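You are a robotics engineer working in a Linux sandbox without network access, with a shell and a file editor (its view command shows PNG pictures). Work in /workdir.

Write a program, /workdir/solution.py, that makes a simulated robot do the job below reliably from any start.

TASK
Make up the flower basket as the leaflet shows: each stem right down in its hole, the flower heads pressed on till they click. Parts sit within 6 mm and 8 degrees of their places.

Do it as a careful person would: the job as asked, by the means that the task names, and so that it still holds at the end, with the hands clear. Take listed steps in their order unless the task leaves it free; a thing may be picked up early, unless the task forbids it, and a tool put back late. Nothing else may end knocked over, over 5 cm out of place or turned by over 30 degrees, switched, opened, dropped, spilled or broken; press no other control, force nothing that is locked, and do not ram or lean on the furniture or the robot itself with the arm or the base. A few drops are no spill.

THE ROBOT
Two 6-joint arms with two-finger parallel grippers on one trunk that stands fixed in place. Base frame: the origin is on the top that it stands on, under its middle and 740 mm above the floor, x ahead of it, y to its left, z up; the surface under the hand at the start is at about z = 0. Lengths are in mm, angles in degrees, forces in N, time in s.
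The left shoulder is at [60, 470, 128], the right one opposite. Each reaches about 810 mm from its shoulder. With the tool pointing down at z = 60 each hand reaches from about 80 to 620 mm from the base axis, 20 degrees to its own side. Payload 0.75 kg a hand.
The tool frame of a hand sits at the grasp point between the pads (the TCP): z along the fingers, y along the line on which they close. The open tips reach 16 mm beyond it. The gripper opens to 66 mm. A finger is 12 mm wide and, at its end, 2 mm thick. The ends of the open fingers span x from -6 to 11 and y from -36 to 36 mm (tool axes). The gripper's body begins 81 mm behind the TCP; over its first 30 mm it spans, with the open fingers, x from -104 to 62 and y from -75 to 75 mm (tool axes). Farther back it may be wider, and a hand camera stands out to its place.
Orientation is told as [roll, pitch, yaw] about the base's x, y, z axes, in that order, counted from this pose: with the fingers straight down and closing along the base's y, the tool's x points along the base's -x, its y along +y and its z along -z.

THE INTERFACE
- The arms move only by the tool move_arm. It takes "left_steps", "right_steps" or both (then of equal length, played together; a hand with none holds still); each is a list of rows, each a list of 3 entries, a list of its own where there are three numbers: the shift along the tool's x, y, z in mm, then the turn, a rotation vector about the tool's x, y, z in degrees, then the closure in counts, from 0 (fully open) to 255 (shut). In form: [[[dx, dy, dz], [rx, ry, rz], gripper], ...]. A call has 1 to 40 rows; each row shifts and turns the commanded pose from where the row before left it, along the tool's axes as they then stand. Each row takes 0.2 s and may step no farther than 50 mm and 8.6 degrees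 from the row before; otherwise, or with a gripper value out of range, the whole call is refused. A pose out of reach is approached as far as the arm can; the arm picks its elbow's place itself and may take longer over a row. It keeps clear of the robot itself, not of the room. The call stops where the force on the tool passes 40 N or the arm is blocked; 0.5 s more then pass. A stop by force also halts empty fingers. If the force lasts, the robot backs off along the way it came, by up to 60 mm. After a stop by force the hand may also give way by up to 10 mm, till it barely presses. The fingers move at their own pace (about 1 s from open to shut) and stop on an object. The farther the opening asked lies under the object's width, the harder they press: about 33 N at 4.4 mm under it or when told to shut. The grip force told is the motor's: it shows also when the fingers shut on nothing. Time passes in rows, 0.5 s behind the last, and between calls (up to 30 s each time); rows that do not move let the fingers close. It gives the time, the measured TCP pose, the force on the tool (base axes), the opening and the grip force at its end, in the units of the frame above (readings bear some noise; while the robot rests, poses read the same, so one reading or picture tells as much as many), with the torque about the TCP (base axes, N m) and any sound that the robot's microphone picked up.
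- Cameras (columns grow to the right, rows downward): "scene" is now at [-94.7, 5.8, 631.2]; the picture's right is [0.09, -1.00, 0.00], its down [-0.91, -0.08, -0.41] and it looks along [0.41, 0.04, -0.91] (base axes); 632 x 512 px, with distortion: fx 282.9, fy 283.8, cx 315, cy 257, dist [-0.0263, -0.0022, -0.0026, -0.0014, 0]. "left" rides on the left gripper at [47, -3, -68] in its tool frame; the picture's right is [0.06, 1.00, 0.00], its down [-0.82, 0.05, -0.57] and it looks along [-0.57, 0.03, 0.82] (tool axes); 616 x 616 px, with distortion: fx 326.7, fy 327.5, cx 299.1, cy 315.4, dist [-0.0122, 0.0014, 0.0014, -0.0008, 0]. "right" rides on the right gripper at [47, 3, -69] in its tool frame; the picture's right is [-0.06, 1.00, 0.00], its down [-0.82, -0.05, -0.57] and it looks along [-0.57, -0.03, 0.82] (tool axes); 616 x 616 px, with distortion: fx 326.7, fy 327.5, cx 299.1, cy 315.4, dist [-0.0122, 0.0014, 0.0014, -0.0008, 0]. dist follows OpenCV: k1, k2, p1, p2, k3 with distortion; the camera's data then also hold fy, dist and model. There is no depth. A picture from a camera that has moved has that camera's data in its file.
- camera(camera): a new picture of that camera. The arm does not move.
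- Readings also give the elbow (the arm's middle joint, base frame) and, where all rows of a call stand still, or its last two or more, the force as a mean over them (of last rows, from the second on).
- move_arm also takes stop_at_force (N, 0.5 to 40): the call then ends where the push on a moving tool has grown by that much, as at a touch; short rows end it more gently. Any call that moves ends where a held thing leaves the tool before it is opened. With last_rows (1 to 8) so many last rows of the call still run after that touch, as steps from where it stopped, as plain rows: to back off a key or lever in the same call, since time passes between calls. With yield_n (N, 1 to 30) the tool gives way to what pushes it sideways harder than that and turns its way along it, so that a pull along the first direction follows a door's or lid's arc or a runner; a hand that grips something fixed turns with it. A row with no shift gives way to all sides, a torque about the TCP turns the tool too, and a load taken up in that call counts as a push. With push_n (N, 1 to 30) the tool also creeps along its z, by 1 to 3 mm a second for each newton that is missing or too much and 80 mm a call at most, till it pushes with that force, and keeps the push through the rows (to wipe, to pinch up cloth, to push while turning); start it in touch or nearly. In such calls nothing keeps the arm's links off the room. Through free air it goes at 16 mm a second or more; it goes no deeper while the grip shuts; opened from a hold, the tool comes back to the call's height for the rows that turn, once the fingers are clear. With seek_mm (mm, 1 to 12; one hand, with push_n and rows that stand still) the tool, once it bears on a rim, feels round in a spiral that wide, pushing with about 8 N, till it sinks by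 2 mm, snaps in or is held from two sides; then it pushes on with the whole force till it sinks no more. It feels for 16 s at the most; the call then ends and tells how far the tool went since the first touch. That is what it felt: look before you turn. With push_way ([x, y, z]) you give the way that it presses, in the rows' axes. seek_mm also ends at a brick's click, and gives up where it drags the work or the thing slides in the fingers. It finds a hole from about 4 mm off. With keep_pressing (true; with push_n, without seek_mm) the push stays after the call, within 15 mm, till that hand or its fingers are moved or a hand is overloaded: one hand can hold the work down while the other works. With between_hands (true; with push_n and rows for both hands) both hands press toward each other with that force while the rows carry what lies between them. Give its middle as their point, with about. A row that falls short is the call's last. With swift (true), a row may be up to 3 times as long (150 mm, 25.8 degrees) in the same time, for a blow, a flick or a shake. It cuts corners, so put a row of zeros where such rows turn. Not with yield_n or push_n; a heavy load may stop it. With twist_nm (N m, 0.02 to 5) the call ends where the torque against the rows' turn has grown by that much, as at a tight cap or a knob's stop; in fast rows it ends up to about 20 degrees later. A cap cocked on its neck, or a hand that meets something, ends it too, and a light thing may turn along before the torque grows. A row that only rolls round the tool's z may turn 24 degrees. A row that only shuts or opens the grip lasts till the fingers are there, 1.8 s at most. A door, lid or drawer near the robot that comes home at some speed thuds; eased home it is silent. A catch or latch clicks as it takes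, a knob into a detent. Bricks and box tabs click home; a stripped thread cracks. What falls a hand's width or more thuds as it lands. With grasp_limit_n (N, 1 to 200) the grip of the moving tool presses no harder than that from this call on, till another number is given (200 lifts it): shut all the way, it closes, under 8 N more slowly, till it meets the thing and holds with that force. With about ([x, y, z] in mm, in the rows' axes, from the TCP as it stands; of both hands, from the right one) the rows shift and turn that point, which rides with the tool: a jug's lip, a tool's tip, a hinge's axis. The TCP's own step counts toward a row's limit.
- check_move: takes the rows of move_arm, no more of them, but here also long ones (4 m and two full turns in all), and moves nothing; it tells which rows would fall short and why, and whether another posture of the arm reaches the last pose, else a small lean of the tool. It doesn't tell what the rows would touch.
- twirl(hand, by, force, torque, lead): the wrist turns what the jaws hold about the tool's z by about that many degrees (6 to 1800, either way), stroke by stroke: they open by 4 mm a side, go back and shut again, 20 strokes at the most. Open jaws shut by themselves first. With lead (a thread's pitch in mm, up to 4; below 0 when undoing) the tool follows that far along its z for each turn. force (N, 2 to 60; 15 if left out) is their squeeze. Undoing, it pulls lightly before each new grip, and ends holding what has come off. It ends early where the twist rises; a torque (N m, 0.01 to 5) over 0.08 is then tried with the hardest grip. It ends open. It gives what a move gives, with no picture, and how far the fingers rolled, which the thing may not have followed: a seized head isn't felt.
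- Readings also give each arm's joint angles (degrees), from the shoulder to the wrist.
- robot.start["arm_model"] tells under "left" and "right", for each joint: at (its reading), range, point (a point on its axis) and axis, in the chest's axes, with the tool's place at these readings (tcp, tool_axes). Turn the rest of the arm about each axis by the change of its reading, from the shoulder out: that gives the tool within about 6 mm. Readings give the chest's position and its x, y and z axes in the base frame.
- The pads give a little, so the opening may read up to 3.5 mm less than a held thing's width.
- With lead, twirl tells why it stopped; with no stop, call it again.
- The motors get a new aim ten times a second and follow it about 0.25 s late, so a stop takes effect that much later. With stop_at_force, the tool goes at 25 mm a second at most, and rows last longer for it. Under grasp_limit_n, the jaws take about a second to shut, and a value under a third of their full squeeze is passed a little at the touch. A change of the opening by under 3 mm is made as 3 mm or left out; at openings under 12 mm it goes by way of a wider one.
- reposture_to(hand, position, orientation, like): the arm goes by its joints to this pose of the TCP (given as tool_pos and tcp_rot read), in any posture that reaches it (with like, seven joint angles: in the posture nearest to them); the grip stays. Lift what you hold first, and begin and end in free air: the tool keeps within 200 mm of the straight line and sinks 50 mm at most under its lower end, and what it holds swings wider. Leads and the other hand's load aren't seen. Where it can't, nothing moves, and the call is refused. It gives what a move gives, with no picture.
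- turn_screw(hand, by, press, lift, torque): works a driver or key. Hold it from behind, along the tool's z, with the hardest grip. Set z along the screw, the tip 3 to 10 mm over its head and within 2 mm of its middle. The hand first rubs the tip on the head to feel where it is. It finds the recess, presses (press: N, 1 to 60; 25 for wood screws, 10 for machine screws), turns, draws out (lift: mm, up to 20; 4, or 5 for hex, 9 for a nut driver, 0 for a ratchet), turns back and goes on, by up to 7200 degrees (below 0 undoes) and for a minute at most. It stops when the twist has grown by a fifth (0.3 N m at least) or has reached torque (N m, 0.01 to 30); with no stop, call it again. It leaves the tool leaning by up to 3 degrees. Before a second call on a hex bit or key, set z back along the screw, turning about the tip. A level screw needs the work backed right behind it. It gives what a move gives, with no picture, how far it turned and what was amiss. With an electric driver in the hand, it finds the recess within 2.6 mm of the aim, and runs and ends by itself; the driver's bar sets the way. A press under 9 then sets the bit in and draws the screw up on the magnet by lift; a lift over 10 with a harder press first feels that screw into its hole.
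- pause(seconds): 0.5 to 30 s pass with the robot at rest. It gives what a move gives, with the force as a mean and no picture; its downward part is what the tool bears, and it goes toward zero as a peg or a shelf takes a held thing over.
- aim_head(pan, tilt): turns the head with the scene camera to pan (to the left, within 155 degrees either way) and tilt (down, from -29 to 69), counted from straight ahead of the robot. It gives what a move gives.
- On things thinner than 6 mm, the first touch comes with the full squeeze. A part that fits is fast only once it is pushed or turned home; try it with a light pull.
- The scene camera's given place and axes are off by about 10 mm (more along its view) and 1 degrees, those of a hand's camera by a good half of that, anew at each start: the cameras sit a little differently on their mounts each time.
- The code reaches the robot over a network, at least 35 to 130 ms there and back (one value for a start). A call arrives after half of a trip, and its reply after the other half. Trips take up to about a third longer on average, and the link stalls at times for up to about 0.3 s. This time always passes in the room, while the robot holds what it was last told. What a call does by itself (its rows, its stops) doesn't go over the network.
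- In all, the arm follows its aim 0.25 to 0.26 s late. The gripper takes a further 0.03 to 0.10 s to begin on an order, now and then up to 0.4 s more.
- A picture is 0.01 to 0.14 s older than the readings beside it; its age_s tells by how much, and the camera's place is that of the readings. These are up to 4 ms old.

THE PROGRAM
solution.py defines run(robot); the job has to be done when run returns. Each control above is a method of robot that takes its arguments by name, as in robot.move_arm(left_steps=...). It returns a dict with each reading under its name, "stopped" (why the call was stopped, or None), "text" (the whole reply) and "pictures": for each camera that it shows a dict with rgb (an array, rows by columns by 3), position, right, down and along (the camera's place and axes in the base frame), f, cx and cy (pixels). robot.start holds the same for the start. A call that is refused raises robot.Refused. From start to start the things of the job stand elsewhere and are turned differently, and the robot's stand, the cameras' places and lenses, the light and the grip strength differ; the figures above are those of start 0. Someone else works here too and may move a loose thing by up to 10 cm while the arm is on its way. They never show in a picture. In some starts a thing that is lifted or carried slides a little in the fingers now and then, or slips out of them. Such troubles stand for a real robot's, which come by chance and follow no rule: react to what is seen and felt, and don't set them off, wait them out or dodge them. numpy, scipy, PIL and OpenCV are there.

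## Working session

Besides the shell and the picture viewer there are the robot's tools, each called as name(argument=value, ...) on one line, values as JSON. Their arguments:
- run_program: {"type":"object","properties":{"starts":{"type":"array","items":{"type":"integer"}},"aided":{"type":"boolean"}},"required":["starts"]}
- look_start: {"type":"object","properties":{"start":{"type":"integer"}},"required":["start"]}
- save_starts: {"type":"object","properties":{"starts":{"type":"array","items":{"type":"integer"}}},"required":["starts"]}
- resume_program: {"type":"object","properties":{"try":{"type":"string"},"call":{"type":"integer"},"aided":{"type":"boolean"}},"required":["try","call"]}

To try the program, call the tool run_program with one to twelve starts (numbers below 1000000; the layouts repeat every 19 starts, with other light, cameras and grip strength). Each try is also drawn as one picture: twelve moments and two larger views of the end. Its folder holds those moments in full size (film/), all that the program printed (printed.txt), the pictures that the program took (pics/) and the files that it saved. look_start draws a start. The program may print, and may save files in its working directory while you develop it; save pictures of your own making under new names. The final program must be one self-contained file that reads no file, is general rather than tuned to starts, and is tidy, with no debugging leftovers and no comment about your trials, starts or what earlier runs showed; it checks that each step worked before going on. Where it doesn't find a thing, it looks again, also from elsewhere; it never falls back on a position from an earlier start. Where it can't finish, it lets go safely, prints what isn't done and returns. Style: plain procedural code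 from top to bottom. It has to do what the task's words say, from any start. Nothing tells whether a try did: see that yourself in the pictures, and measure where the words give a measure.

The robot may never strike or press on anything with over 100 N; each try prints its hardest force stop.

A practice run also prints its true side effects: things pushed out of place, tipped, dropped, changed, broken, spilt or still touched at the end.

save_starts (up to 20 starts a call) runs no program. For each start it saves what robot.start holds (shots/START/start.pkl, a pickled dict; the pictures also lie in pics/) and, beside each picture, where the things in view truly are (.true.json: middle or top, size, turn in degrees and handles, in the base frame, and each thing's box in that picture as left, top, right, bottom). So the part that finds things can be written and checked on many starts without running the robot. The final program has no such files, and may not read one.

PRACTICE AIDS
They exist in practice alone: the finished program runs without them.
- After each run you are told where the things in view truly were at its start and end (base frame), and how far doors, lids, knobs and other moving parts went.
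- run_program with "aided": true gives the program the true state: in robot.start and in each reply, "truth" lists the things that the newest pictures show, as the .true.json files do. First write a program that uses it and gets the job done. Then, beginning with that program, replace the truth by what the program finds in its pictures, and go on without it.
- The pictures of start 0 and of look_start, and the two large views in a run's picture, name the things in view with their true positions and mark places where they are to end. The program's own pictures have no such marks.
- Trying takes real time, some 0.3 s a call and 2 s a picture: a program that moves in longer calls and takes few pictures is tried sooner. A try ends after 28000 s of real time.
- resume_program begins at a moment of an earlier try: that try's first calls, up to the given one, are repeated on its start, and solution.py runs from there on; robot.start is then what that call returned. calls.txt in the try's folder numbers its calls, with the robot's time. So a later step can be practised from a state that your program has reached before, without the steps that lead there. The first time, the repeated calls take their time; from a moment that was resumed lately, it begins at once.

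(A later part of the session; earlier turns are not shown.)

```bash
cd /workdir && cat src/75_* && cat dev/lib3.py dev/lib2.py dev/ed.py dev/devlib.py dev/e18.py
```

```text
# ---------------------------------------------------------------- where the parts belong

ORDER = ("leaf sprig", "short stem", "long stem", "cosmos head", "pompom head", "lily")
STEM_OF = {"cosmos head": "short stem", "pompom head": "long stem"}
PEG_LENGTH = 7.0
HOLE_BOTTOM, FOAM_TOP = 22.0, 55.0


def engagement(kind):
    """How far a part goes into its hole or onto its peg."""
    return PEG_LENGTH if kind in STEM_OF else FOAM_TOP - HOLE_BOTTOM


def part_at(kind, hole):
    return next((part for part in parts_of(kind) if part.get("hole") == hole), None)


def support_of(kind, hole):
    return part_at(STEM_OF[kind], hole) if kind in STEM_OF else WORLD["basket"]


def seat_of(kind, hole):
    """Pose of a part that is right home at a hole of the basket, or on the stem in that hole."""
    offset = (LENGTH[STEM_OF[kind]] - PEG_LENGTH) * UP if kind in STEM_OF else np.r_[HOLES[hole, :2], HOLE_BOTTOM]
    return support_of(kind, hole)["pose"] @ shift(offset)


def open_holes(kind):
    return [hole for hole, wanted in enumerate(HOLE_KINDS)
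            if wanted == STEM_OF.get(kind, kind) and support_of(kind, hole) and not part_at(kind, hole)]


def loose_parts(kind):
    return [part for part in parts_of(kind) if "hole" not in part]


def at_seat(part, hole):
    seat = seat_of(part["kind"], hole)
    return norm(origin(part["pose"]) - origin(seat)) < 5 and angle_between(axis_of(part["pose"]), axis_of(seat)) < 9


# ---------------------------------------------------------------- choosing grips and ways to put parts down

# For each kind: height of a grip along the part, the part's width there, the least width that the fingers read
# when they hold it there, and the least angle between the fingers and the part's axis.
GRIPS = {"leaf sprig": [(65, 26, 12, 0)], "short stem": [(65, 11.6, 8.5, 0)], "long stem": [(95, 11.6, 8.5, 0)],
         "cosmos head": [(21, 44, 24, 0), (4.5, 15.2, 11, 100)], "pompom head": [(24, 32, 18, 0)],
         "lily": [(155, 38, 8, 0), (122, 5.6, 2, 50)]}
GRIP_ANGLES = np.r_[-160:-39:20, 0:181:10]
PAD_DEPTHS = (9.0, 12.5)
APPROACH = 55.0
RELEASE_PLAY = 13.0
LAYING_COST = 12.0


def passage(hand, tools, opening, things):
    """Joints at the stations of straight moves (tool poses, a row for each move), and a worth for each move:
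    its least room, up to 9 mm, less something for a twisted wrist. It is far below zero if the move cannot be made."""
    joints = joints_for(hand, tools, joints_for(hand, tools[:, :1]))
    with np.errstate(invalid="ignore"):
        smooth = ((abs(joints[..., 4]) > 15) & (joints[..., 2] > 32) & (abs(joints[..., 5]) < 160)
                  & (abs(joints - joints[:, :1]).max(-1) < 60) & (joints[..., 4] < JOINT_HIGH[4] - 4)).all(1)
    worth = np.full(len(tools), -99.0)
    room = clearance(hand, joints[smooth], opening, things).min(-1)
    worth[smooth] = np.where(room > 0, np.minimum(room, 9) - abs(joints[smooth, 0]) @ [0, 0, 0, 0.015, 0, 0.008], -99)
    return joints, worth


def stations(tools, rises, backs=()):
    """Tool poses that are raised, and ones that are drawn back along the fingers."""
    return np.stack([shift(np.multiply.outer(rise, UP)) @ tools for rise in rises]
                    + [tools @ shift(-back * UP) for back in backs], 1)


def grip_options(hand, part):
    """Ways to take a part, with the best spin about its axis for each way to hold it."""
    part["pose"] = along(origin(part["pose"]), axis_of(part["pose"]))
    spins = np.arange(0, 360, 12.0)
    angle, depth, spin = grid(GRIP_ANGLES, PAD_DEPTHS, spins)
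    for rank, (height, width, narrowest, least_angle) in enumerate(GRIPS[part["kind"]]):
        grips = shift(height * UP) @ pointing(spin, angle) @ shift(-np.c_[np.full(len(depth), 3), 0 * depth, depth])
        tools = part["pose"] @ grips
        usable = (angle_between(axis_of(tools), -UP) < 72) & (abs(angle) >= least_angle)
        lifting = passage(hand, stations(tools[usable], (0, 25, 55)), width, standing_things(part))[1]
        for opening in (width + 22, width + 11):
            worth = np.full(len(tools), -99.0)
            coming = passage(hand, stations(tools[usable], [0], (20, APPROACH)), opening, standing_things())[1]
            worth[usable] = np.minimum(coming, lifting + 2)
            worth -= 0.1 * np.maximum(abs(angle - 30) - 5, 0) + 0.5 * (depth - min(PAD_DEPTHS)) + 3 * rank
            worth -= 0.01 * max(norm(middle(part) - SHOULDER[hand]) - 450, 0)
            for best in np.arange(0, len(worth), len(spins)) + worth.reshape(-1, len(spins)).argmax(1):
                if worth[best] > -50:
                    yield {"worth": worth[best], "hand": hand, "part": part, "tool": grips[best], "height": height,
                           "opening": opening, "width": width, "narrowest": narrowest,
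                           "hold": (hand, height, angle[best], depth[best])}


def way_to_set(hand, kind, in_hand, width):
    """Best way to bring a held part to a free place in the basket."""
    hole, spin = grid(open_holes(kind), np.arange(0, 360, 10.0))
    seats = np.repeat([seat_of(kind, hole) for hole in open_holes(kind)], 36, axis=0)
    rise = max(basket_top() + 14 - seats[0, 2, 3], engagement(kind) + 36)
    tools = seats @ turn(2, spin) @ inverse(in_hand)
    joints, worth = passage(hand, stations(tools, (0, rise / 3, 2 * rise / 3, rise), [30]),
                            width + RELEASE_PLAY, standing_things())
    far = norm(origin(seats) - SHOULDER[hand])
    best = np.argmax(worth + 0.04 * far)
    return {"worth": worth[best], "hole": hole[best], "down": joints[best, 0], "above": joints[best, 3]}


def bare_table(points):
    """Which points of the table the last overview shows free of anything."""
    scene = WORLD["scene"]
    plain = (abs(tint(scene, "hue")) < 0.12) & (tint(scene, "black") == 0)
    return sample(cv2.blur(plain.astype(np.float32), (5, 5)), project(scene, points * [1, 1, 0])) > 0.8


def way_to_lay(hand, kind, in_hand, width):
    """Best way to lay a held part on the table, with its top toward the shoulder if it can be."""
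    x, y = grid(np.arange(130, 420, 35.0), -SIDE[hand] * np.arange(-70, 500, 45.0))
    spots = np.c_[x, y, 0 * x]
    around = spots[:, None] + np.r_[ring_marks(25, 5, 6), ring_marks(50, 5, 10)]
    free = np.minimum(distance_to(standing_things(), around, 30.0).min(1), 30 * bare_table(around).all(1))
    spots = spots[np.argsort(-free + 0.04 * abs(norm(spots - SHOULDER[hand]) - 370))[:8]]
    tilts = np.array([0, 50, 75] if kind in STEM_OF else [85, 100, 115])
    spot, heading, tilt, flip = grid(range(len(spots)), np.arange(-180, 180, 30.0), tilts, [0, 180])
    poses = (shift(spots[spot]) @ turn(2, bearing(SHOULDER[hand] - spots[spot]) + heading) @ turn(1, tilt)
             @ turn(2, 90 + flip - bearing(inverse(in_hand)[:3, 1])) @ shift(-LENGTH[kind] / 2 * UP))
    balls = part_balls(kind)
    points = place(poses, balls[:, :3])
    tools = shift(np.outer(3 - (points[..., 2] - balls[:, 3]).min(1), UP)) @ poses @ inverse(in_hand)
    joints, worth = passage(hand, stations(tools, (0, 45), [30]), width + RELEASE_PLAY, standing_things())
    worth += np.minimum(distance_to(standing_things(), points * [1, 1, 0] + 5 * UP).min(1) - 30, 0)
    worth -= LAYING_COST + 0.04 * abs(heading) + 0.05 * (tilt - tilts[0]) + 0.1 * spot
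    best = np.argmax(worth)
    return {"worth": worth[best], "hole": None, "down": joints[best, 0], "above": joints[best, 1]}


def way_to_put(hand, kind, in_hand, width):
    way = way_to_set(hand, kind, in_hand, width)
    return way if way["worth"] > 0 else max(way, way_to_lay(hand, kind, in_hand, width), key=lambda way: way["worth"])


def choose_grip(kind):
    """The grip on a loose part of a kind that is best for both taking it and putting it down."""
    options = [option for part in loose_parts(kind) for hand in SIDE for option in grip_options(hand, part)]
    for option in options:
        option["worth"] -= 3 * option["part"].get("failed", []).count(option["hold"][:3])
    best, total, weighed = None, -50, set()
    for option in sorted(options, key=lambda option: -option["worth"]):
        if option["worth"] + 9 <= total:
            break
        if option["hold"] not in weighed:
            weighed.add(option["hold"])
            worth = option["worth"] + way_to_put(option["hand"], kind, inverse(option["tool"]), option["width"])["worth"]
            if worth > total:
                best, total = option, worth
    if best is None:
        raise Trouble("there is no room to take a " + kind)
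    return best
exec(open('/workdir/dev/lib2.py').read())
import copy
def load3(run):
    global RUN
    RUN=sorted(glob.glob(f'/workdir/runs/{run}') or glob.glob(f'/workdir/runs/{run}*'))[-1]
    D=pickle.load(open(RUN+'/log.pkl','rb')); pics=[p for p in sorted(glob.glob(RUN+'/pics/*.png'),key=lambda p:int(os.path.basename(p).split('_')[0])) if not os.path.basename(p).startswith('000')]
    for e,p in zip(D['log'],pics[-len(D['log']):]): e['path']=p
    return {e['n']:e for e in D['log']}
def state(e):
    A,W=copy.deepcopy(e['state']); ARM.clear(); ARM.update(A); WORLD.clear(); WORLD.update(W); WORLD['rng']=np.random.default_rng(0)
def vw(e):
    v=copy.deepcopy(e['view']); v['rgb']=np.array(Image.open(e['path']).convert('RGB'))
    if 'arms' not in v:
        keep=dict(ARM); ARM.update(e['state'][0]); v['arms']=[arm_balls(h,joints_now(h),ARM[h]['width']) for h in SIDE]; ARM.update(keep)
    return v
def save(ims,path,cols=4):
    h=max(i.shape[0] for i in ims); w=max(i.shape[1] for i in ims); rows=(len(ims)+cols-1)//cols
    out=np.zeros((rows*h,min(cols,len(ims))*w,3),np.uint8)
    for k,i in enumerate(ims): out[k//cols*h:k//cols*h+i.shape[0],k%cols*w:k%cols*w+i.shape[1]]=i
    Image.fromarray(out).save(path)
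exec(open('/workdir/dev/lib.py').read())
RUNS=[r.split('/')[-1] for r in sorted(glob.glob('/workdir/runs/01[89]*')) if 'start18' not in r]
def load2(run):
    run=glob.glob('/workdir/runs/'+run) or sorted(glob.glob(f'/workdir/runs/{run}*'))
    D=pickle.load(open(run[-1]+'/log.pkl','rb')); ARM.clear(); ARM.update(D['arm']); WORLD.clear(); WORLD.update(D['world']); WORLD['rng']=np.random.default_rng(0); L=D['log']
    if 'white' not in WORLD:
        WORLD['white']={c:np.median([table_white(e['view']) for e in L if e['view']['camera']==c][:6],0) for c in set(e['view']['camera'] for e in L)}
        WORLD['basket']={'kind':'basket','pose':WORLD['basket']}; WORLD['parts']=[]
    return L
def draw(view,things,zoom=1,crop=None,size=None,edges=True):
    im=cv2.resize(view['rgb'],None,fx=zoom,fy=zoom,interpolation=cv2.INTER_CUBIC)
    P=lambda p:tuple(((np.asarray(p)+.5)*zoom-.5).round().astype(int).tolist())
    for t in things:
        if t['kind']=='leaflet':
            for p in project(view,place(t['pose'],MARKS['leaflet'][1])): cv2.circle(im,P(p),1,(255,0,255),-1)
            cv2.polylines(im,[np.array([P(p) for p in project(view,place(t['pose']@LEAFLET_FACE,np.array([[0,-213,0],[0,213,0],[0,213,302],[0,-213,302.]])))])],True,(255,0,255)); continue
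        for colour,pts,n in outline(view,t,standing_things(t)):
            s=project(view,pts); o,w=find_edges(view,colour,s,n,3)
            for p,ww in zip(s,w): cv2.circle(im,P(p),2,(255,0,255) if ww>0 else (0,255,255) if ww!=ww else (255,0,0),-1)
    if crop is not None:
        c=P(project(view,crop[0])); h=int(crop[1]*zoom*view['focal'][0]/norm(crop[0]-origin(view['pose'])))
        im=cv2.getRectSubPix(im,(2*h,2*h),c)
    if size: im=cv2.resize(im,(size,size*im.shape[0]//im.shape[1]),interpolation=cv2.INTER_AREA)
    return im
def true_parts(L):
    out=[]
    for e in L:
        for t in e.get('truth',[]):
            if t['name'] in SHAPES and all(norm(np.array(t['centre'])-o['centre'])>8 for o in out): out.append(t)
    return out
def sub(f,a,b,c=1):
    s=open('/workdir/src/'+f).read(); assert s.count(a)>=1,(f,a); assert c!=1 or s.count(a)==1,(f,a,s.count(a)); open('/workdir/src/'+f,'w').write(s.replace(a,b))
def between(f,a,b,new):
    s=open('/workdir/src/'+f).read(); i=s.index(a); j=s.index(b,i) if b else len(s); open('/workdir/src/'+f,'w').write(s[:i]+new+s[j:])


# ---- development helpers
import pickle, time
np.set_printoptions(precision=2, suppress=True, linewidth=200)
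LOG = []; MOVES = []
def note(*a):
    with open('notes.txt', 'a') as f: print(*a, file=f)
def truth(name, r):
    return [t for t in r['truth'] if t['name'] == name]
def keep(view, tag='', **kw):
    LOG.append(dict(view=view, tag=tag, **kw)); return view
def dump():
    pickle.dump(dict(log=[{**e, 'view': {k: v for k, v in e['view'].items() if k in ('camera','rgb','given','focal','centre','dist','read','opening','tool','pose','holes','spots')}} for e in LOG], arm=ARM, moves=MOVES, world={k: v for k, v in WORLD.items() if k != 'rng'}), open('log.pkl', 'wb'))
class Spy:
    def __init__(s, robot): s.r = robot; s.start = robot.start; s.Refused = robot.Refused; s.n = 0; s.last = None
    def __getattr__(s, name):
        f = getattr(s.r, name)
        def call(**kw):
            r = f(**kw); s.n += 1; s.last = r
            with open('replies.txt', 'a') as o:
                print('#', s.n, name, {k: (v if 'steps' not in k else len(v)) for k, v in kw.items()}, file=o)
                if name != 'camera': print(r['text'][:1500], file=o)
            if name != 'camera' and 'command' in ARM.get('right', {}): MOVES.append(dict(r={k: v for k, v in r.items() if k not in ('text', 'truth', 'pictures')}, cmd={h: ARM[h]['command'].copy() for h in ARM}, name=name))
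            for l in r['text'].split('\n'):
                if 'leant' in l or 'heard' in l or l.startswith('stopped'): note('!!', s.n, l[:200])
            return r
        return call
def near_truth(r, name, p):
    c = [t for t in r['truth'] if t['name'] == name]
    if not c: return None
    t = min(c, key=lambda t: norm(np.array(t['centre']) - p)); return {k: t[k] for k in ('centre', 'tilt', 'yaw', 'foot_top_z', 'size')}


import traceback, copy
def _state():
    return copy.deepcopy((ARM, {k: v for k, v in WORLD.items() if k not in ('rng', 'scene')}))
_R = []
def _tag(): return f'[{_R[0].n} t{_R[0].t:.0f}]'
class Spy2:
    def __init__(s, robot): s.r = robot; s.start = robot.start; s.Refused = robot.Refused; s.n = 0; s.last = None; s.t = 0; s.truth = []
    def __getattr__(s, name):
        f = getattr(s.r, name)
        def call(**kw):
            r = f(**kw); s.n += 1; s.last = r; s.t = r.get('time_s', s.t)
            if name == 'camera': s.truth = r.get('truth', [])
            elif 'aim' in ARM.get('right', {}): MOVES.append(dict(n=s.n, name=name, kw=kw, r={k: v for k, v in r.items() if k not in ('text', 'truth', 'pictures')}, aim={h: ARM[h]['aim'].copy() for h in ARM}, cmd={h: ARM[h]['command'].copy() for h in ARM}, by=[f.name for f in traceback.extract_stack()[-8:-1]]))
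            for l in r['text'].split('\n'):
                if 'leant' in l or 'heard' in l or l.startswith('stopped'): note('!!', s.n, l[:200])
            return r
        return call
_look = look
def look(robot, camera):
    v = _look(robot, camera)
    LOG.append(dict(n=robot.n, view={k: copy.deepcopy(x) for k, x in v.items() if k != 'rgb'}, state=_state(), truth=robot.truth, stack=[f.name for f in traceback.extract_stack()[-9:-1]]))
    return v
def _true(part):
    c = [t for t in _R[0].truth if t['name'] == part['kind']]
    if not c: return ''
    t = min(c, key=lambda t: norm(np.array(t['centre']) - middle(part))); return f"true-est {np.array(t['centre'])-middle(part)} tilt {t['tilt']} z {t['foot_top_z']}"
def _d(part): return f"{part['kind']} {middle(part)} tilt {angle_between(axis_of(part['pose']), UP):.1f}"
def _wrap(name, after=None, before=None):
    f = globals()[name]
    def g(*a, **k):
        t = time.process_time()
        if before: note(_tag(), '>', name, before(*a, **k))
        r = f(*a, **k)
        if after:
            s = after(r, *a, **k)
            if s is not None: note(_tag(), name, s, f'cpu {time.process_time()-t:.1f}' if time.process_time() - t > 1.5 else '')
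        return r
    globals()[name] = g
_wrap('prepare', lambda r, robot: '; '.join(_d(p) for p in WORLD['parts'] if not buried(p) and 'head' not in p['kind']) + f" n={len(WORLD['parts'])} walls {WORLD['walls']} basket {basket_values(WORLD['basket']['pose'])}")
_wrap('choose_grip', lambda g, kind: f"== {_d(g['part'])} hold {[g['hold'][0]] + [float(x) for x in g['hold'][1:]]} worth {g['worth']:.1f} open {g['opening']} lean {angle_between(axis_of(g['part']['pose'] @ g['tool']), -UP):.0f}")
_wrap('settle', lambda r, part, views, *a: f"{r:.2f} {_d(part)} {_true(part)}" if 'survey' not in [f.name for f in traceback.extract_stack()] else None)
_wrap('pick_up', lambda r, robot, g: f"width {ARM[g['hand']]['width']}")
_wrap('hover', lambda w, robot, h: w and f"hole {w['hole']} worth {w['worth']:.1f} q {w['down']}")
_wrap('measure', lambda v, robot, h, way, *a: f"foot in seat {origin(inverse(seat_of(ARM[h]['holds']['kind'], way['hole'])) @ ARM[h]['holds']['pose'])} tilt {angle_between(axis_of(ARM[h]['holds']['pose']), UP):.1f} in hand {origin(ARM[h]['in hand'])} basket {origin(WORLD['basket']['pose'])} width {ARM[h]['width']}")
_wrap('come_to', lambda r, robot, h, p, t, *a: f"miss {t - place(tool_now(h), p)}" if a[0] < 1.2 else None)
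_wrap('lower', lambda r, robot, h, hole, height: f"to {height}: {origin(inverse(seat_of(ARM[h]['holds']['kind'], hole)) @ tool_now(h) @ ARM[h]['in hand'])} F {ARM[h]['force']}")
_wrap('relax', lambda r, robot, h, load=0: f"load {load} snaps {WORLD['snaps']}")
_wrap('search', lambda p, kind, views: p and f"{_d(p)} worth {p['worth']:.2f} {_true(p)}")
for _n in ('take_stock', 'lay_down', 'press_home', 'check_basket'): _wrap(_n, None, lambda *a: '')
_wrap('survey', None, lambda robot, k: k)
_wrap('seek', None, lambda robot, k, *a, **kw: k)
_print = print
def print(*a, **k):
    if 'file' not in k: note(_tag(), '####', *a)
    if any(isinstance(x, ValueError) for x in a): note(traceback.format_exc())
    _print(*a, **k)
_run = run
def run(robot):
    robot = Spy2(robot); _R.append(robot); t0 = time.process_time(); w0 = time.time()
    try: _run(robot)
    except Exception: print(traceback.format_exc()[-900:])
    finally:
        pickle.dump(dict(log=LOG, moves=MOVES, end=_state()), open('log.pkl', 'wb'))
        print(f"set {len(set_parts())} snaps {WORLD['snaps']} cpu {time.process_time()-t0:.0f} wall {time.time()-w0:.0f}")
MOST_TROUBLES = 5; MOST_STEPS = 16
_take_step = take_step
def take_step(robot):
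    return not open_holes('leaf sprig') or _take_step(robot)
```

```bash
cd /workdir && cat src/40_* | sed -n 1,60p; for s in 0 1 5 6 7 9 13 15 16; do echo "== $s"; awk '/> check_basket/{f=1;c=0} f&&c<12{print;c++} c==12{exit}' runs/024_start$s/notes.txt | cut -c1-190; done
```

```text
# ---------------------------------------------------------------- the basket's holes and self-calibration

HOLE_LEVEL = 53.5
HOLE_RINGS = {"lily": (0, [0]), "long stem": (34.95, [0, 120, 240]),
              "short stem": (55.9, [60, 180, 300]), "leaf sprig": (61.8, [0, 120, 240])}
HOLE_KINDS = [kind for kind, (_, angles) in HOLE_RINGS.items() for _ in angles]
HOLES = np.array([place(turn(2, angle), [radius, 0, HOLE_LEVEL])
                  for radius, angles in HOLE_RINGS.values() for angle in angles])
# Outline of the open fingers as a hand's camera sees it: back, end and inner edge, in the tool frame.
FINGER_EDGES = np.array([[[16.8, -50.7, -25], [8.5, -33.33, 16]], [[8.0, -33, 16], [-1.85, -33, 16]],
                         [[-1.88, -32.96, 16], [-18.2, -37.0, -35]], [[16.7, 51.1, -25], [8.04, 35.02, 16]],
                         [[8.0, 32.93, 16], [-1.85, 32.93, 16]], [[-1.79, 32.9, 16], [-17.3, 36.4, -35]]])
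CALIBRATION_SPREAD = np.r_[1.2, 1.2, 1.2, 3, 3, 4, 6, 6, 6, 0.6, 0.6, 0.6, 0.4]


def hole_pixels(view):
    """Middles of the small dark spots that have foam all round them."""
    green = cv2.GaussianBlur(view["rgb"][..., 1].astype(np.float32), (0, 0), 0.6)
    small = view["camera"] == "scene"
    ground = cv2.medianBlur(view["rgb"], 11 if small else 31).astype(np.float32) + 1
    foam = (ground[..., 1] > 1.08 * ground[..., 0]) & (ground[..., 1] > 1.17 * ground[..., 2])
    shade, gap = green / ground[..., 1], 2 if small else 4
    labels, _ = ndimage.label((shade < (0.75 if small else 0.62)) & foam)
    found = []
    for label, box in enumerate(ndimage.find_objects(labels), 1):
        if min(box[0].start, box[1].start) <= gap or box[0].stop + gap >= len(green) \
                or box[1].stop + gap >= green.shape[1]:
            continue
        box = tuple(slice(side.start - gap - 1, side.stop + gap + 1) for side in box)
        spot = labels[box] == label
        distance = ndimage.distance_transform_edt(~spot)
        around = shade[box][(distance > gap - 0.5) & (distance <= gap + 1)]
        if (1 if small else 6) <= spot.sum() <= 600 and np.percentile(around, 8) > 0.8:
            weight = np.clip((0.85 if small else 0.75) - shade[box], 0, 0.3) * (distance <= 2)
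            found.append(np.array(ndimage.center_of_mass(weight))[::-1] + [box[1].start, box[0].start])
    return np.array(found).reshape(-1, 2)


def match_holes(view, pixels, near, tolerance, scales=(1.0,)):
    """Lays the pattern of holes over dark spots. Returns the basket's pose and the (spot, hole) pairs."""
    spots = at_height(view, pixels, HOLE_LEVEL) @ [1, 1j, 0]
    kept = np.nonzero(abs(spots - near @ [1, 1j, 0]) < 190)[0][:30]
    if len(kept) < 3:
        return None, []
    spots, holes = spots[kept], HOLES @ [1, 1j, 0]
    i, j, a, b = grid(range(len(spots)), range(len(spots)), range(len(holes)), range(len(holes)))
    wanted = (i < j) & (a != b)
    i, j, a, b = i[wanted], j[wanted], a[wanted], b[wanted]
    spin = (spots[j] - spots[i]) / (holes[b] - holes[a])
    wanted = (abs(spin) > min(scales) - 0.04) & (abs(spin) < max(scales) + 0.04)
    if not wanted.any():
        return None, []
    spin, middle = spin[wanted], (spots[i] - spin * holes[a])[wanted]
    gaps = abs(spots[None, :, None] - (middle[:, None] + spin[:, None] * holes)[:, None])
    best = np.argmin(np.minimum(gaps.min(1), tolerance).sum(1))
    pairs = [(kept[gaps[best, :, hole].argmin()], hole) for hole in range(len(holes))
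             if gaps[best, :, hole].min() < tolerance]
    return shift([middle[best].real, middle[best].imag, 0]) @ turn(2, np.angle(spin[best], deg=True)), pairs
== 0
[595 t700] > check_basket 
[602 t708] settle 0.79 lily [272.16  23.36 108.2 ] tilt 2.9 true-est [-3.16  3.64 -1.2 ] tilt 2 z [21.0, 193.0] 
[602 t708] settle 0.95 pompom head [249.49  54.86 143.09] tilt 1.5 true-est [-3.49  4.14  0.91] tilt 2 z [124.0, 164.0] 
[602 t708] settle 0.92 pompom head [257.77  -4.82 143.22] tilt 0.7 true-est [-1.77  3.82  0.78] tilt 1 z [124.0, 164.0] 
[602 t708] settle 0.96 pompom head [309.34  26.03 143.03] tilt 1.4 true-est [-53.34 -27.03   0.97] tilt 1 z [124.0, 164.0] 
[602 t708] settle 0.94 cosmos head [218.49  19.3  107.39] tilt 0.9 true-est [-3.49  2.7  -0.39] tilt 0 z [94.0, 119.0] 
[602 t708] settle 0.75 cosmos head [304.82 -18.01 106.84] tilt 1.3 true-est [-1.82  4.01  0.16] tilt 2 z [93.0, 120.0] 
[602 t708] settle 0.97 cosmos head [296.02  76.32 107.59] tilt 0.6 true-est [-3.02  4.68 -0.59] tilt 0 z [94.0, 119.0] 
[602 t708] settle 0.30 long stem [305.63  31.18  72.7 ] tilt 5.9 true-est [0.37 1.82 4.3 ] tilt 2 z [22.0, 131.0] 
[602 t708] settle 0.83 leaf sprig [235.76  73.46  69.57] tilt 2.9 true-est [-2.76  5.54 -3.57] tilt 0 z [22.0, 110.0] 
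[602 t708] settle 0.94 leaf sprig [247.66 -31.67  65.6 ] tilt 0.8 true-est [-0.66  4.67  0.4 ] tilt 0 z [22.0, 110.0] 
[602 t708] settle 0.69 leaf sprig [334.85  31.55  64.55] tilt 1.8 true-est [-2.85  5.45  1.45] tilt 0 z [22.0, 110.0] 
== 1
[588 t728] > check_basket 
[597 t741] settle 0.90 lily [280.44  -6.07 103.06] tilt 2.1 true-est [-3.44 -2.93  3.94] tilt 2 z [21.0, 193.0] 
[597 t741] settle 0.97 pompom head [315.66  -2.9  144.5 ] tilt 2.2 true-est [-3.66 -2.1  -0.5 ] tilt 2 z [123.0, 164.0] 
[597 t741] settle 0.94 pompom head [259.52  22.55 144.78] tilt 1.3 true-est [-4.52 -2.55 -0.78] tilt 0 z [124.0, 164.0] 
[597 t741] settle 0.97 pompom head [261.1  -34.86 144.68] tilt 2.1 true-est [-6.1  54.86 -0.68] tilt 0 z [124.0, 164.0] 
[597 t741] settle 0.96 cosmos head [308.22 -54.44 108.95] tilt 0.7 true-est [-3.22 -2.56 -1.95] tilt 0 z [94.0, 119.0] 
[597 t741] settle 0.69 cosmos head [303.39  40.98 108.69] tilt 0.9 true-est [-3.39 -0.98 -1.69] tilt 0 z [94.0, 119.0] 
[597 t741] settle 0.93 cosmos head [222.8   -9.41 108.42] tilt 0.7 true-est [-4.8  -3.59 -1.42] tilt 0 z [94.0, 119.0] 
[597 t741] settle 0.58 long stem [258.06  21.88  76.5 ] tilt 0.4 true-est [-3.06 -1.88  0.5 ] tilt 0 z [22.0, 131.0] 
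[597 t741] settle 0.93 leaf sprig [339.29  -5.75  68.55] tilt 2.7 true-est [-2.29 -1.25 -2.55] tilt 0 z [22.0, 110.0] 
[597 t741] settle 0.89 leaf sprig [244.77  42.93  67.41] tilt 2.9 true-est [-3.77 -0.93 -1.41] tilt 0 z [22.0, 110.0] 
[597 t741] settle 0.93 leaf sprig [250.58 -63.57  66.41] tilt 1.1 true-est [-3.58 -2.43 -0.41] tilt 2 z [21.0, 111.0] 
== 5
[590 t693] > check_basket 
[597 t700] settle 0.77 lily [326.84  33.43 110.35] tilt 1.9 true-est [-2.84 -1.43 -3.35] tilt 2 z [21.0, 193.0] 
[597 t700] settle 0.96 pompom head [296.06  42.04 143.56] tilt 0.5 true-est [-3.06 -1.04  0.44] tilt 0 z [124.0, 164.0] 
[597 t700] settle 0.97 pompom head [352.39  62.69 143.31] tilt 1.9 true-est [-2.39 -1.69  0.69] tilt 2 z [123.0, 164.0] 
[597 t700] settle 0.93 pompom head [338.65   1.18 143.76] tilt 0.1 true-est [-45.65  39.82   0.24] tilt 0 z [124.0, 164.0] 
[597 t700] settle 0.97 cosmos head [312.59  89.27 107.59] tilt 1.9 true-est [-2.59 -1.27 -0.59] tilt 2 z [93.0, 120.0] 
[597 t700] settle 0.90 cosmos head [288.62  -4.2  107.58] tilt 0.7 true-est [-2.62 -1.8  -0.58] tilt 2 z [93.0, 120.0] 
[597 t700] settle 0.85 cosmos head [382.62  22.59 107.09] tilt 1.8 true-est [-2.62 -1.59 -0.09] tilt 2 z [93.0, 120.0] 
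[597 t700] settle 0.88 leaf sprig [372.    78.57  65.56] tilt 2.4 true-est [-2.   -1.57  0.44] tilt 0 z [22.0, 110.0] 
[597 t700] settle 0.93 leaf sprig [267.03  49.89  68.01] tilt 2.1 true-est [-1.03 -1.89 -2.01] tilt 2 z [21.0, 111.0] 
[597 t700] settle 0.89 leaf sprig [344.67 -25.74  66.59] tilt 1.5 true-est [-1.67 -1.26 -0.59] tilt 0 z [22.0, 110.0] 
[598 t703] #### set 16 snaps 6 cpu 38 wall 1472
== 6
[603 t737] > check_basket 
[612 t750] settle 0.76 lily [336.66  -1.69 110.65] tilt 2.4 true-est [ 1.34 -1.31 -3.65] tilt 2 z [21.0, 193.0] 
[612 t750] settle 0.94 pompom head [323.79  24.72 144.28] tilt 2.5 true-est [ 1.21 -1.72 -0.28] tilt 2 z [123.0, 164.0] 
[612 t750] settle 0.97 pompom head [371.42  -5.35 143.89] tilt 1.4 true-est [ 1.58 -1.65  0.11] tilt 0 z [124.0, 164.0] 
[612 t750] settle 0.96 pompom head [314.25 -32.56 144.33] tilt 3.0 true-est [10.75 55.56 -0.33] tilt 2 z [123.0, 164.0] 
[612 t750] settle 0.80 cosmos head [366.07  44.07 108.03] tilt 1.7 true-est [ 1.93 -0.07 -1.03] tilt 2 z [93.0, 120.0] 
[612 t750] settle 0.95 cosmos head [362.64 -54.26 108.46] tilt 0.9 true-est [ 2.36 -1.74 -1.46] tilt 0 z [94.0, 119.0] 
[612 t750] settle 0.95 cosmos head [281.73  -2.41 109.03] tilt 0.9 true-est [ 1.27 -0.59 -2.03] tilt 0 z [94.0, 119.0] 
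[612 t750] settle 0.09 leaf sprig [396.14  -9.42  66.95] tilt 1.3 true-est [-90.14 -48.58  -0.95] tilt 0 z [22.0, 110.0] 
[612 t750] settle 0.87 leaf sprig [309.1   49.53  66.6 ] tilt 3.2 true-est [ 1.9  -0.53 -0.6 ] tilt 2 z [21.0, 111.0] 
[612 t750] settle 0.94 leaf sprig [303.24 -57.6   68.65] tilt 2.4 true-est [ 2.76 -0.4  -2.65] tilt 0 z [22.0, 110.0] 
[612 t750] #### Trouble: a part has left its place
== 7
[596 t705] > check_basket 
[604 t714] settle 0.70 lily [307.84  38.84 109.68] tilt 1.7 true-est [-2.84  1.16 -2.68] tilt 2 z [21.0, 193.0] 
[604 t714] settle 0.96 pompom head [293.56  71.1  144.21] tilt 1.5 true-est [-2.56  1.9  -0.21] tilt 2 z [124.0, 164.0] 
[604 t714] settle 0.91 pompom head [286.65   8.75 144.23] tilt 1.1 true-est [-2.65  1.25 -0.23] tilt 0 z [124.0, 164.0] 
[604 t714] settle 0.93 pompom head [339.54  32.55 143.66] tilt 2.2 true-est [-55.54 -22.55   0.34] tilt 0 z [124.0, 164.0] 
[604 t714] settle 0.95 cosmos head [251.78  47.5  108.62] tilt 0.9 true-est [-2.78  0.5  -1.62] tilt 2 z [93.0, 120.0] 
[604 t714] settle 0.87 cosmos head [329.17 -13.98 108.63] tilt 0.5 true-est [-2.17 -0.02 -1.63] tilt 0 z [94.0, 119.0] 
[604 t714] settle 0.97 cosmos head [342.63  80.1  108.79] tilt 0.4 true-est [-2.63  1.9  -1.79] tilt 0 z [94.0, 119.0] 
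[604 t714] settle 0.94 leaf sprig [280.75  95.31  69.54] tilt 4.1 true-est [ 0.25  0.69 -3.54] tilt 2 z [21.0, 111.0] 
[604 t714] settle 0.89 leaf sprig [367.41  28.84  66.88] tilt 2.6 true-est [-0.41  1.16 -0.88] tilt 0 z [22.0, 110.0] 
[604 t714] settle 0.93 leaf sprig [268.42 -11.47  68.  ] tilt 1.1 true-est [-1.42  1.47 -2.  ] tilt 2 z [21.0, 111.0] 
[604 t714] #### Trouble: a part has left its place
== 9
[634 t758] > check_basket 
[642 t767] settle 0.81 lily [329.48 -84.98 108.98] tilt 1.8 true-est [-4.48  1.98 -1.98] tilt 2 z [21.0, 193.0] 
[642 t767] settle 0.95 pompom head [313.79 -49.22 143.05] tilt 2.2 true-est [-3.79  2.22  0.95] tilt 1 z [124.0, 164.0] 
[642 t767] settle 0.94 pompom head [ 309.19 -115.36  143.51] tilt 2.2 true-est [-4.19  2.36  0.49] tilt 2 z [123.0, 164.0] 
[642 t767] settle 0.97 pompom head [361.82 -88.75 144.13] tilt 0.7 true-est [-3.82  1.75 -0.13] tilt 2 z [123.0, 164.0] 
[642 t767] settle 0.91 cosmos head [363.03 -38.58 108.98] tilt 0.5 true-est [-3.03  2.58 -1.98] tilt 0 z [94.0, 119.0] 
[642 t767] settle 0.97 cosmos head [ 351.19 -133.67  107.53] tilt 1.2 true-est [-3.19  1.67 -0.53] tilt 0 z [94.0, 119.0] 
[642 t767] settle 0.95 cosmos head [271.88 -75.44 107.6 ] tilt 0.9 true-est [-2.88  2.44 -0.6 ] tilt 2 z [93.0, 120.0] 
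[642 t767] settle 0.94 leaf sprig [388.58 -90.23  70.31] tilt 6.2 true-est [-0.58  1.23 -4.31] tilt 0 z [22.0, 110.0] 
[642 t767] settle 0.90 leaf sprig [302.58 -24.39  62.65] tilt 2.5 true-est [-0.58 -0.61  3.35] tilt 0 z [22.0, 110.0] 
[642 t767] settle 0.91 leaf sprig [ 290.71 -132.11   63.18] tilt 2.4 true-est [-1.71  1.11  2.82] tilt 0 z [22.0, 110.0] 
[642 t767] #### Trouble: a part has left its place
== 13
[615 t718] > check_basket 
[622 t726] settle 0.79 lily [337.88  16.6  109.74] tilt 1.7 true-est [ 0.12  2.4  -2.74] tilt 2 z [21.0, 193.0] 
[622 t726] settle 0.96 pompom head [320.77  49.49 143.68] tilt 1.3 true-est [0.23 2.51 0.32] tilt 2 z [123.0, 164.0] 
[622 t726] settle 0.88 pompom head [318.91 -12.82 143.65] tilt 1.1 true-est [0.09 1.82 0.35] tilt 1 z [124.0, 164.0] 
[622 t726] settle 0.93 pompom head [372.95  16.8  143.48] tilt 1.7 true-est [-53.95 -27.8    0.52] tilt 1 z [124.0, 164.0] 
[622 t726] settle 0.97 cosmos head [364.42  63.29 108.83] tilt 0.9 true-est [ 1.58  1.71 -1.83] tilt 0 z [94.0, 119.0] 
[622 t726] settle 0.87 cosmos head [362.   -32.92 107.89] tilt 0.4 true-est [ 1.    0.92 -0.89] tilt 0 z [94.0, 119.0] 
[622 t726] settle 0.93 cosmos head [281.5   15.64 107.78] tilt 2.1 true-est [ 0.5   1.36 -0.78] tilt 2 z [93.0, 120.0] 
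[622 t726] settle 0.92 leaf sprig [306.04  69.57  68.13] tilt 3.8 true-est [ 0.96  1.43 -2.13] tilt 2 z [21.0, 111.0] 
[622 t726] settle 0.91 leaf sprig [396.27  13.84  66.59] tilt 1.4 true-est [ 1.73  2.16 -0.59] tilt 0 z [22.0, 110.0] 
[622 t726] settle 0.91 leaf sprig [303.33 -38.34  66.26] tilt 3.5 true-est [ 0.67  2.34 -0.26] tilt 2 z [21.0, 111.0] 
[623 t728] #### set 16 snaps 6 cpu 45 wall 1567
== 15
[614 t751] > check_basket 
[621 t759] settle 0.79 lily [293.59  26.05 109.48] tilt 1.6 true-est [-0.59 -3.05 -2.48] tilt 2 z [21.0, 193.0] 
[621 t759] settle 0.95 pompom head [300.87  64.68 144.39] tilt 1.6 true-est [ 0.13 -1.68 -0.39] tilt 2 z [123.0, 164.0] 
[621 t759] settle 0.93 pompom head [257.89  18.93 144.49] tilt 2.1 true-est [-0.89 -1.93 -0.49] tilt 2 z [123.0, 164.0] 
[621 t759] settle 0.91 pompom head [315.7    6.33 144.81] tilt 0.9 true-est [-14.7   56.67  -0.81] tilt 2 z [123.0, 164.0] 
[621 t759] settle 0.97 cosmos head [250.14  63.72 109.1 ] tilt 0.7 true-est [-0.14 -1.72 -2.1 ] tilt 0 z [94.0, 119.0] 
[621 t759] settle 0.94 cosmos head [282.2  -24.19 109.02] tilt 2.6 true-est [-0.2  -2.81 -2.02] tilt 2 z [93.0, 120.0] 
[621 t759] settle 0.94 cosmos head [343.64  47.41 109.47] tilt 0.8 true-est [ 1.36 -4.41 -2.47] tilt 0 z [94.0, 119.0] 
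[621 t759] settle 0.92 leaf sprig [301.76  88.44  67.88] tilt 5.2 true-est [ 3.24 -2.44 -1.88] tilt 2 z [21.0, 111.0] 
[621 t759] settle 0.94 leaf sprig [231.55   7.1   68.03] tilt 2.6 true-est [ 1.45 -2.1  -2.03] tilt 2 z [21.0, 111.0] 
[621 t759] settle 0.91 leaf sprig [337.35 -12.08  67.73] tilt 3.4 true-est [ 1.65 -2.92 -1.73] tilt 0 z [22.0, 110.0] 
[621 t759] #### Trouble: a part has left its place
== 16
[604 t719] > check_basket 
[613 t731] settle 0.90 lily [284.01 -77.85 108.77] tilt 2.1 true-est [ 0.99  2.85 -1.77] tilt 2 z [21.0, 193.0] 
[613 t731] settle 0.91 pompom head [298.22 -44.31 145.94] tilt 2.2 true-est [ 0.78  4.31 -1.94] tilt 2 z [124.0, 164.0] 
[613 t731] settle 0.94 pompom head [254.97 -78.99 144.72] tilt 2.2 true-est [ 1.03  3.99 -0.72] tilt 2 z [123.0, 164.0] 
[613 t731] settle 0.95 pompom head [ 307.37 -107.51  145.1 ] tilt 2.1 true-est [-51.37  32.51  -1.1 ] tilt 2 z [123.0, 164.0] 
[613 t731] settle 0.97 cosmos head [339.85 -71.64 108.74] tilt 2.0 true-est [ 1.15  4.64 -1.74] tilt 2 z [93.0, 120.0] 
[613 t731] settle 0.96 cosmos head [255.73 -29.9  109.31] tilt 0.5 true-est [ 0.27  3.9  -2.31] tilt 0 z [94.0, 119.0] 
[613 t731] settle 0.97 cosmos head [ 260.4  -126.77  108.99] tilt 0.2 true-est [ 1.6   3.77 -1.99] tilt 0 z [94.0, 119.0] 
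[613 t731] settle 0.94 leaf sprig [224.06 -79.81  69.73] tilt 0.1 true-est [ 0.94  3.81 -3.73] tilt 0 z [22.0, 110.0] 
[613 t731] settle 0.94 leaf sprig [313.76 -20.78  69.44] tilt 2.2 true-est [ 1.24  4.78 -3.44] tilt 2 z [21.0, 111.0] 
[613 t731] settle 0.95 leaf sprig [ 319.07 -128.56   69.55] tilt 0.4 true-est [ 1.93  4.56 -3.55] tilt 0 z [22.0, 110.0] 
[614 t735] #### set 16 snaps 6 cpu 44 wall 1551
```

```bash
cd /workdir && grep -nE "==|####|!!|>|search|prepare" runs/024_start6/notes.txt | head -30 | cut -c1-260; echo; sed -n 1,60p runs/024_start6/notes.txt | grep -n -B3 -A3 "0.00" | cut -c1-200; ls runs/024_start6 | head; 
```

```text
1:[35 t30] > survey tray
2:[40 t37] > survey rack
3:[49 t53] > seek lily
4:[49 t53] search lily [ 445.63 -191.82   11.73] tilt 84.1 worth 1.85 true-est [ 0.37 -2.18  0.27] tilt 84 z [-24.0, 48.0] 
5:[55 t61] search lily [ 445.86 -191.97   12.64] tilt 84.2 worth 1.84 true-est [ 0.14 -2.03 -0.64] tilt 84 z [-24.0, 48.0] 
6:[55 t61] > seek leaf sprig
7:[55 t61] search leaf sprig [ 528.42 -254.84   26.86] tilt 122.6 worth 0.98 true-est [ 26.58  22.84 -15.86] tilt 83 z [-13.0, 36.0] 
8:[62 t70] search leaf sprig [ 532.99 -263.33   26.85] tilt 117.5 worth 1.09 true-est [ 22.01  31.33 -15.85] tilt 83 z [-13.0, 36.0] 
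9:[68 t77] search leaf sprig [ 356.29 -516.35   12.13] tilt 79.4 worth 1.75 true-est [-1.29 -0.65 -2.13] tilt 80 z [-12.0, 32.0] 
10:[68 t77] search leaf sprig [ 531.41 -281.46   34.71] tilt 130.2 worth 1.13 true-est [ 23.59  49.46 -23.71] tilt 83 z [-13.0, 36.0] 
11:[80 t94] search leaf sprig [ 537.11 -238.02   37.17] tilt 147.8 worth 1.25 true-est [ 17.89   6.02 -26.17] tilt 83 z [-13.0, 36.0] 
12:[92 t107] search leaf sprig [ 272.18 -340.62   50.46] tilt 3.0 worth 1.25 true-est [-1.18 -2.38 -2.46] tilt 0 z [4.0, 92.0] 
13:[92 t107] prepare lily [ 445.86 -191.97   12.64] tilt 84.2; leaf sprig [ 356.29 -516.35   12.13] tilt 79.4 n=16 walls (np.float64(736.0), np.float64(-632.0)) basket [ 336.98   -4.28 -122.48] cpu 14.3
14:[92 t107] choose_grip == leaf sprig [ 356.29 -516.35   12.13] tilt 79.4 hold ['right', 65.0, 40.0, 12.5] worth 6.4 open 48 lean 41 
27:[125 t147] choose_grip == leaf sprig [ 270.46 -341.63   48.34] tilt 0.6 hold ['right', 65.0, 30.0, 9.0] worth 2.0 open 48 lean 30 
40:[151 t177] choose_grip == leaf sprig [ 272.18 -340.62   50.46] tilt 3.0 hold ['right', 65.0, 20.0, 9.0] worth 8.4 open 48 lean 23 
42:[154 t181] #### Trouble: the leaf sprig is not where it was
43:[154 t181] > take_stock 
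44:[157 t185] > seek leaf sprig
45:[170 t202] search leaf sprig [ 533.35 -262.26   25.62] tilt 118.4 worth 1.13 true-est [ 21.65  30.26 -14.62] tilt 83 z [-13.0, 36.0] 
46:[176 t208] search leaf sprig [394.92  -7.12  71.56] tilt 7.3 worth 1.20 true-est [ 5.08 -2.88 -5.56] tilt 0 z [22.0, 110.0] 
47:[176 t208] choose_grip == leaf sprig [394.92  -7.12  71.56] tilt 7.3 hold ['right', 65.0, 30.0, 9.0] worth 0.7 open 48 lean 26 
60:[204 t241] choose_grip == short stem [ 272.79 -286.46   43.66] tilt 0.2 hold ['right', 65.0, 30.0, 9.0] worth 8.5 open 33.6 lean 30 
73:[232 t275] choose_grip == short stem [ 275.01 -231.49   43.61] tilt 0.1 hold ['right', 65.0, 30.0, 9.0] worth 8.8 open 33.6 lean 30 
86:[259 t307] choose_grip == short stem [ 277.39 -176.84   43.57] tilt 0.4 hold ['right', 65.0, 30.0, 9.0] worth 8.7 open 33.6 lean 30 
99:[286 t338] choose_grip == long stem [ 330.72 -288.72   58.71] tilt 0.0 hold ['right', 95.0, 30.0, 9.0] worth 9.0 open 33.6 lean 30 
112:[314 t372] choose_grip == long stem [ 332.93 -233.91   58.55] tilt 0.0 hold ['right', 95.0, 30.0, 9.0] worth 8.8 open 33.6 lean 30 
125:[341 t405] choose_grip == long stem [ 335.3  -179.15   58.43] tilt 0.2 hold ['right', 95.0, 30.0, 9.0] worth 8.9 open 33.6 lean 30 
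138:[372 t441] choose_grip == cosmos head [286.96 217.78  16.49] tilt 0.0 hold ['left', 21.0, 20.0, 9.0] worth 8.4 open 66 lean 20 
150:!! 400 heard: snap

38-[147 t174] relax load 0.0 snaps 0 
39-[151 t177] settle 0.85 leaf sprig [397.53  -7.19  66.57] tilt 1.1 true-est [ 2.47 -2.81 -0.57] tilt 0 z [22.0, 110.0] 
40-[151 t177] choose_grip == leaf sprig [ 272.18 -340.62   50.46] tilt 3.0 hold ['right', 65.0, 20.0, 9.0] worth 8.4 open 48 lean 23 
41:[154 t181] settle 0.00 leaf sprig [ 272.18 -340.62   50.46] tilt 3.0 true-est [282.82 108.62 -39.46] tilt 83 z [-13.0, 36.0] 
42-[154 t181] #### Trouble: the leaf sprig is not where it was
43-[154 t181] > take_stock 
44-[157 t185] > seek leaf sprig
calls.txt
film
film.png
log.pkl
notes.txt
pics
printed.txt
solution.py
```

```bash
cd /workdir && grep -nE "==|####|!!|>|search|prepare" runs/024_start1/notes.txt | head -70 | cut -c1-230
```

```text
1:[29 t26] > survey tray
2:[34 t34] > survey rack
3:[44 t52] > seek lily
4:[44 t52] search lily [ 348.33 -192.18    7.38] tilt 79.8 worth 0.95 true-est [-7.33 -0.82  4.62] tilt 84 z [-20.0, 44.0] 
5:[50 t61] search lily [ 346.76 -191.99   13.64] tilt 83.5 worth 1.71 true-est [-5.76 -1.01 -1.64] tilt 84 z [-20.0, 44.0] 
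6:[50 t61] > seek leaf sprig
7:[50 t61] search leaf sprig [ 322.82 -358.91   50.18] tilt 93.6 worth 1.68 true-est [-2.82 -2.09 -0.18] tilt 94 z [27.0, 73.0] 
8:[56 t69] search leaf sprig [ 324.03 -359.22   49.6 ] tilt 93.9 worth 1.74 true-est [-4.03 -1.78  0.4 ] tilt 94 z [27.0, 73.0] 
9:[56 t69] prepare lily [ 346.76 -191.99   13.64] tilt 83.5; leaf sprig [ 324.03 -359.22   49.6 ] tilt 93.9 n=16 walls (np.float64(684.0), np.float64(-628.0)) basket [ 278.05   -7.31 -116.92] cpu 9.4
10:[56 t69] choose_grip == leaf sprig [ 238.67 -363.52   47.99] tilt 0.5 hold ['right', 65.0, 30.0, 9.0] worth 7.5 open 48 lean 30 
23:[83 t102] choose_grip == leaf sprig [ 182.55 -346.42   47.77] tilt 0.1 hold ['right', 65.0, 30.0, 9.0] worth 7.1 open 48 lean 30 
36:[109 t135] choose_grip == leaf sprig [ 324.03 -359.22   49.6 ] tilt 93.9 hold ['right', 65.0, 80.0, 12.5] worth 1.6 open 48 lean 14 
49:[138 t174] choose_grip == short stem [ 230.51 -188.58   43.19] tilt 0.5 hold ['right', 65.0, 30.0, 9.0] worth 8.5 open 33.6 lean 30 
62:[166 t208] choose_grip == short stem [ 214.79 -241.45   43.04] tilt 0.3 hold ['right', 65.0, 30.0, 9.0] worth 7.6 open 33.6 lean 30 
75:[193 t240] choose_grip == short stem [ 198.81 -294.13   43.15] tilt 0.3 hold ['right', 65.0, 30.0, 9.0] worth 7.5 open 33.6 lean 30 
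88:[218 t270] choose_grip == long stem [ 254.61 -310.95   58.24] tilt 0.3 hold ['right', 95.0, 30.0, 9.0] worth 8.5 open 33.6 lean 30 
101:[245 t303] choose_grip == long stem [ 270.49 -258.2    58.01] tilt 0.4 hold ['right', 95.0, 20.0, 9.0] worth 8.5 open 33.6 lean 20 
114:[271 t336] choose_grip == long stem [ 286.17 -205.25   58.12] tilt 0.4 hold ['right', 95.0, 30.0, 9.0] worth 8.9 open 33.6 lean 30 
127:[306 t377] choose_grip == cosmos head [225.97 230.04  16.54] tilt 0.0 hold ['left', 21.0, 20.0, 9.0] worth 8.3 open 66 lean 20 
139:!! 334 heard: snap
142:[339 t419] choose_grip == cosmos head [230.78 299.67  16.5 ] tilt 0.0 hold ['left', 21.0, 20.0, 9.0] worth 8.1 open 66 lean 20 
145:[350 t434] #### Trouble: the basket has been moved
146:[350 t434] > take_stock 
147:[357 t442] #### Trouble: the basket has been moved
148:[357 t442] > take_stock 
149:[363 t447] #### Trouble: the basket has been moved
150:[363 t447] > take_stock 
151:[366 t450] > lay_down 
153:[371 t460] > take_stock 
154:[373 t462] > seek cosmos head
155:[380 t470] search cosmos head [128.93  65.84  13.88] tilt 1.6 worth 1.86 true-est [-3.93 -4.84 -0.88] tilt 0 z [0.0, 25.0] 
156:[380 t470] choose_grip == cosmos head [128.93  65.84  13.88] tilt 1.6 hold ['left', 21.0, 30.0, 9.0] worth 8.8 open 66 lean 29 
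168:!! 406 heard: snap
171:[411 t508] choose_grip == cosmos head [221.06 159.97  16.58] tilt 0.0 hold ['left', 21.0, 20.0, 9.0] worth 7.4 open 66 lean 20 
183:!! 438 heard: snap
186:[443 t548] choose_grip == pompom head [295.55 155.15  23.58] tilt 0.5 hold ['left', 24.0, 30.0, 9.0] worth 8.5 open 54 lean 30 
198:!! 465 heard: snap
201:[470 t578] choose_grip == pompom head [305.14 294.63  23.08] tilt 0.1 hold ['left', 24.0, 20.0, 9.0] worth 8.4 open 54 lean 20 
213:!! 495 heard: snap
216:[500 t616] choose_grip == pompom head [300.33 225.    23.32] tilt 0.2 hold ['left', 24.0, 20.0, 9.0] worth 8.3 open 54 lean 20 
228:!! 532 heard: snap
231:[537 t660] choose_grip == lily [ 346.76 -191.99   13.64] tilt 83.5 hold ['right', 155.0, 50.0, 9.0] worth 4.2 open 60 lean 35 
233:[541 t666] #### Trouble: the lily is not where it was
234:[541 t666] > take_stock 
235:[544 t669] > seek lily
236:[551 t678] search lily [ 355.2  -163.9     9.41] tilt 83.4 worth 1.62 true-est [-6.2  -2.1   2.59] tilt 84 z [-28.0, 53.0] 
237:[551 t678] choose_grip == lily [ 355.2  -163.9     9.41] tilt 83.4 hold ['right', 155.0, 90.0, 12.5] worth 1.3 open 60 lean 14 
250:[588 t728] > check_basket 
262:[597 t741] #### Trouble: a part has left its place
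263:[597 t741] > take_stock 
264:[599 t744] > seek pompom head
265:[605 t752] search pompom head [259.2   20.6  144.65] tilt 44.3 worth 1.29 true-est [-4.2  -0.6  -0.65] tilt 0 z [124.0, 164.0] 
266:[611 t757] search pompom head [261.05  21.73 143.29] tilt 31.0 worth 1.38 true-est [-6.05 -1.73  0.71] tilt 0 z [124.0, 164.0] 
267:[611 t757] choose_grip == pompom head [261.05  21.73 143.29] tilt 31.0 hold ['left', 24.0, 40.0, 9.0] worth 7.4 open 54 lean 71 
271:[626 t780] #### Trouble: the long stem is not where it was set
272:[626 t780] > take_stock 
273:[630 t786] > survey basket
274:[634 t790] > check_basket 
290:[640 t795] > seek leaf sprig
291:[646 t802] search leaf sprig [238.42 -25.23  63.29] tilt 4.8 worth 1.53 true-est [-3.42 -5.77  2.71] tilt 2 z [21.0, 111.0] 
292:[646 t802] search leaf sprig [347.69   3.23  64.73] tilt 19.5 worth 1.36 true-est [ -7.69 -10.23   1.27] tilt 0 z [22.0, 110.0] 
293:[652 t808] search leaf sprig [345.69   5.43  67.63] tilt 19.9 worth 1.46 true-est [ -5.69 -12.43  -1.63] tilt 0 z [22.0, 110.0] 
294:[658 t815] search leaf sprig [276.49  87.54  67.34] tilt 26.3 worth 1.42 true-est [-10.49 -15.54  -1.34] tilt 2 z [21.0, 111.0] 
295:[658 t815] > seek short stem
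296:[664 t821] search short stem [232.91  37.54  64.4 ] tilt 20.1 worth 1.20 true-est [ -6.91 -10.54  -2.4 ] tilt 2 z [22.0, 101.0] 
297:[670 t826] search short stem [318.62   2.78 124.91] tilt 142.6 worth 1.11 true-est [  2.38  47.22 -62.91] tilt 2 z [22.0, 101.0] 
298:[676 t831] search short stem [315.73  36.52  84.8 ] tilt 145.5 worth 1.17 true-est [  5.27  13.48 -22.8 ] tilt 2 z [22.0, 101.0] 
299:[676 t831] search short stem [231.51  29.76  69.68] tilt 159.0 worth 0.91 true-est [-5.51 -2.76 -7.68] tilt 2 z [22.0, 101.0] 
300:[682 t837] search short stem [234.84  45.36  57.16] tilt 26.4 worth 1.07 true-est [ -8.84 -18.36   4.84] tilt 2 z [22.0, 101.0] 
301:[694 t852] search short stem [233.45  20.91  90.5 ] tilt 144.3 worth 0.90 true-est [ -7.45   6.09 -28.5 ] tilt 2 z [22.0, 101.0] 
```

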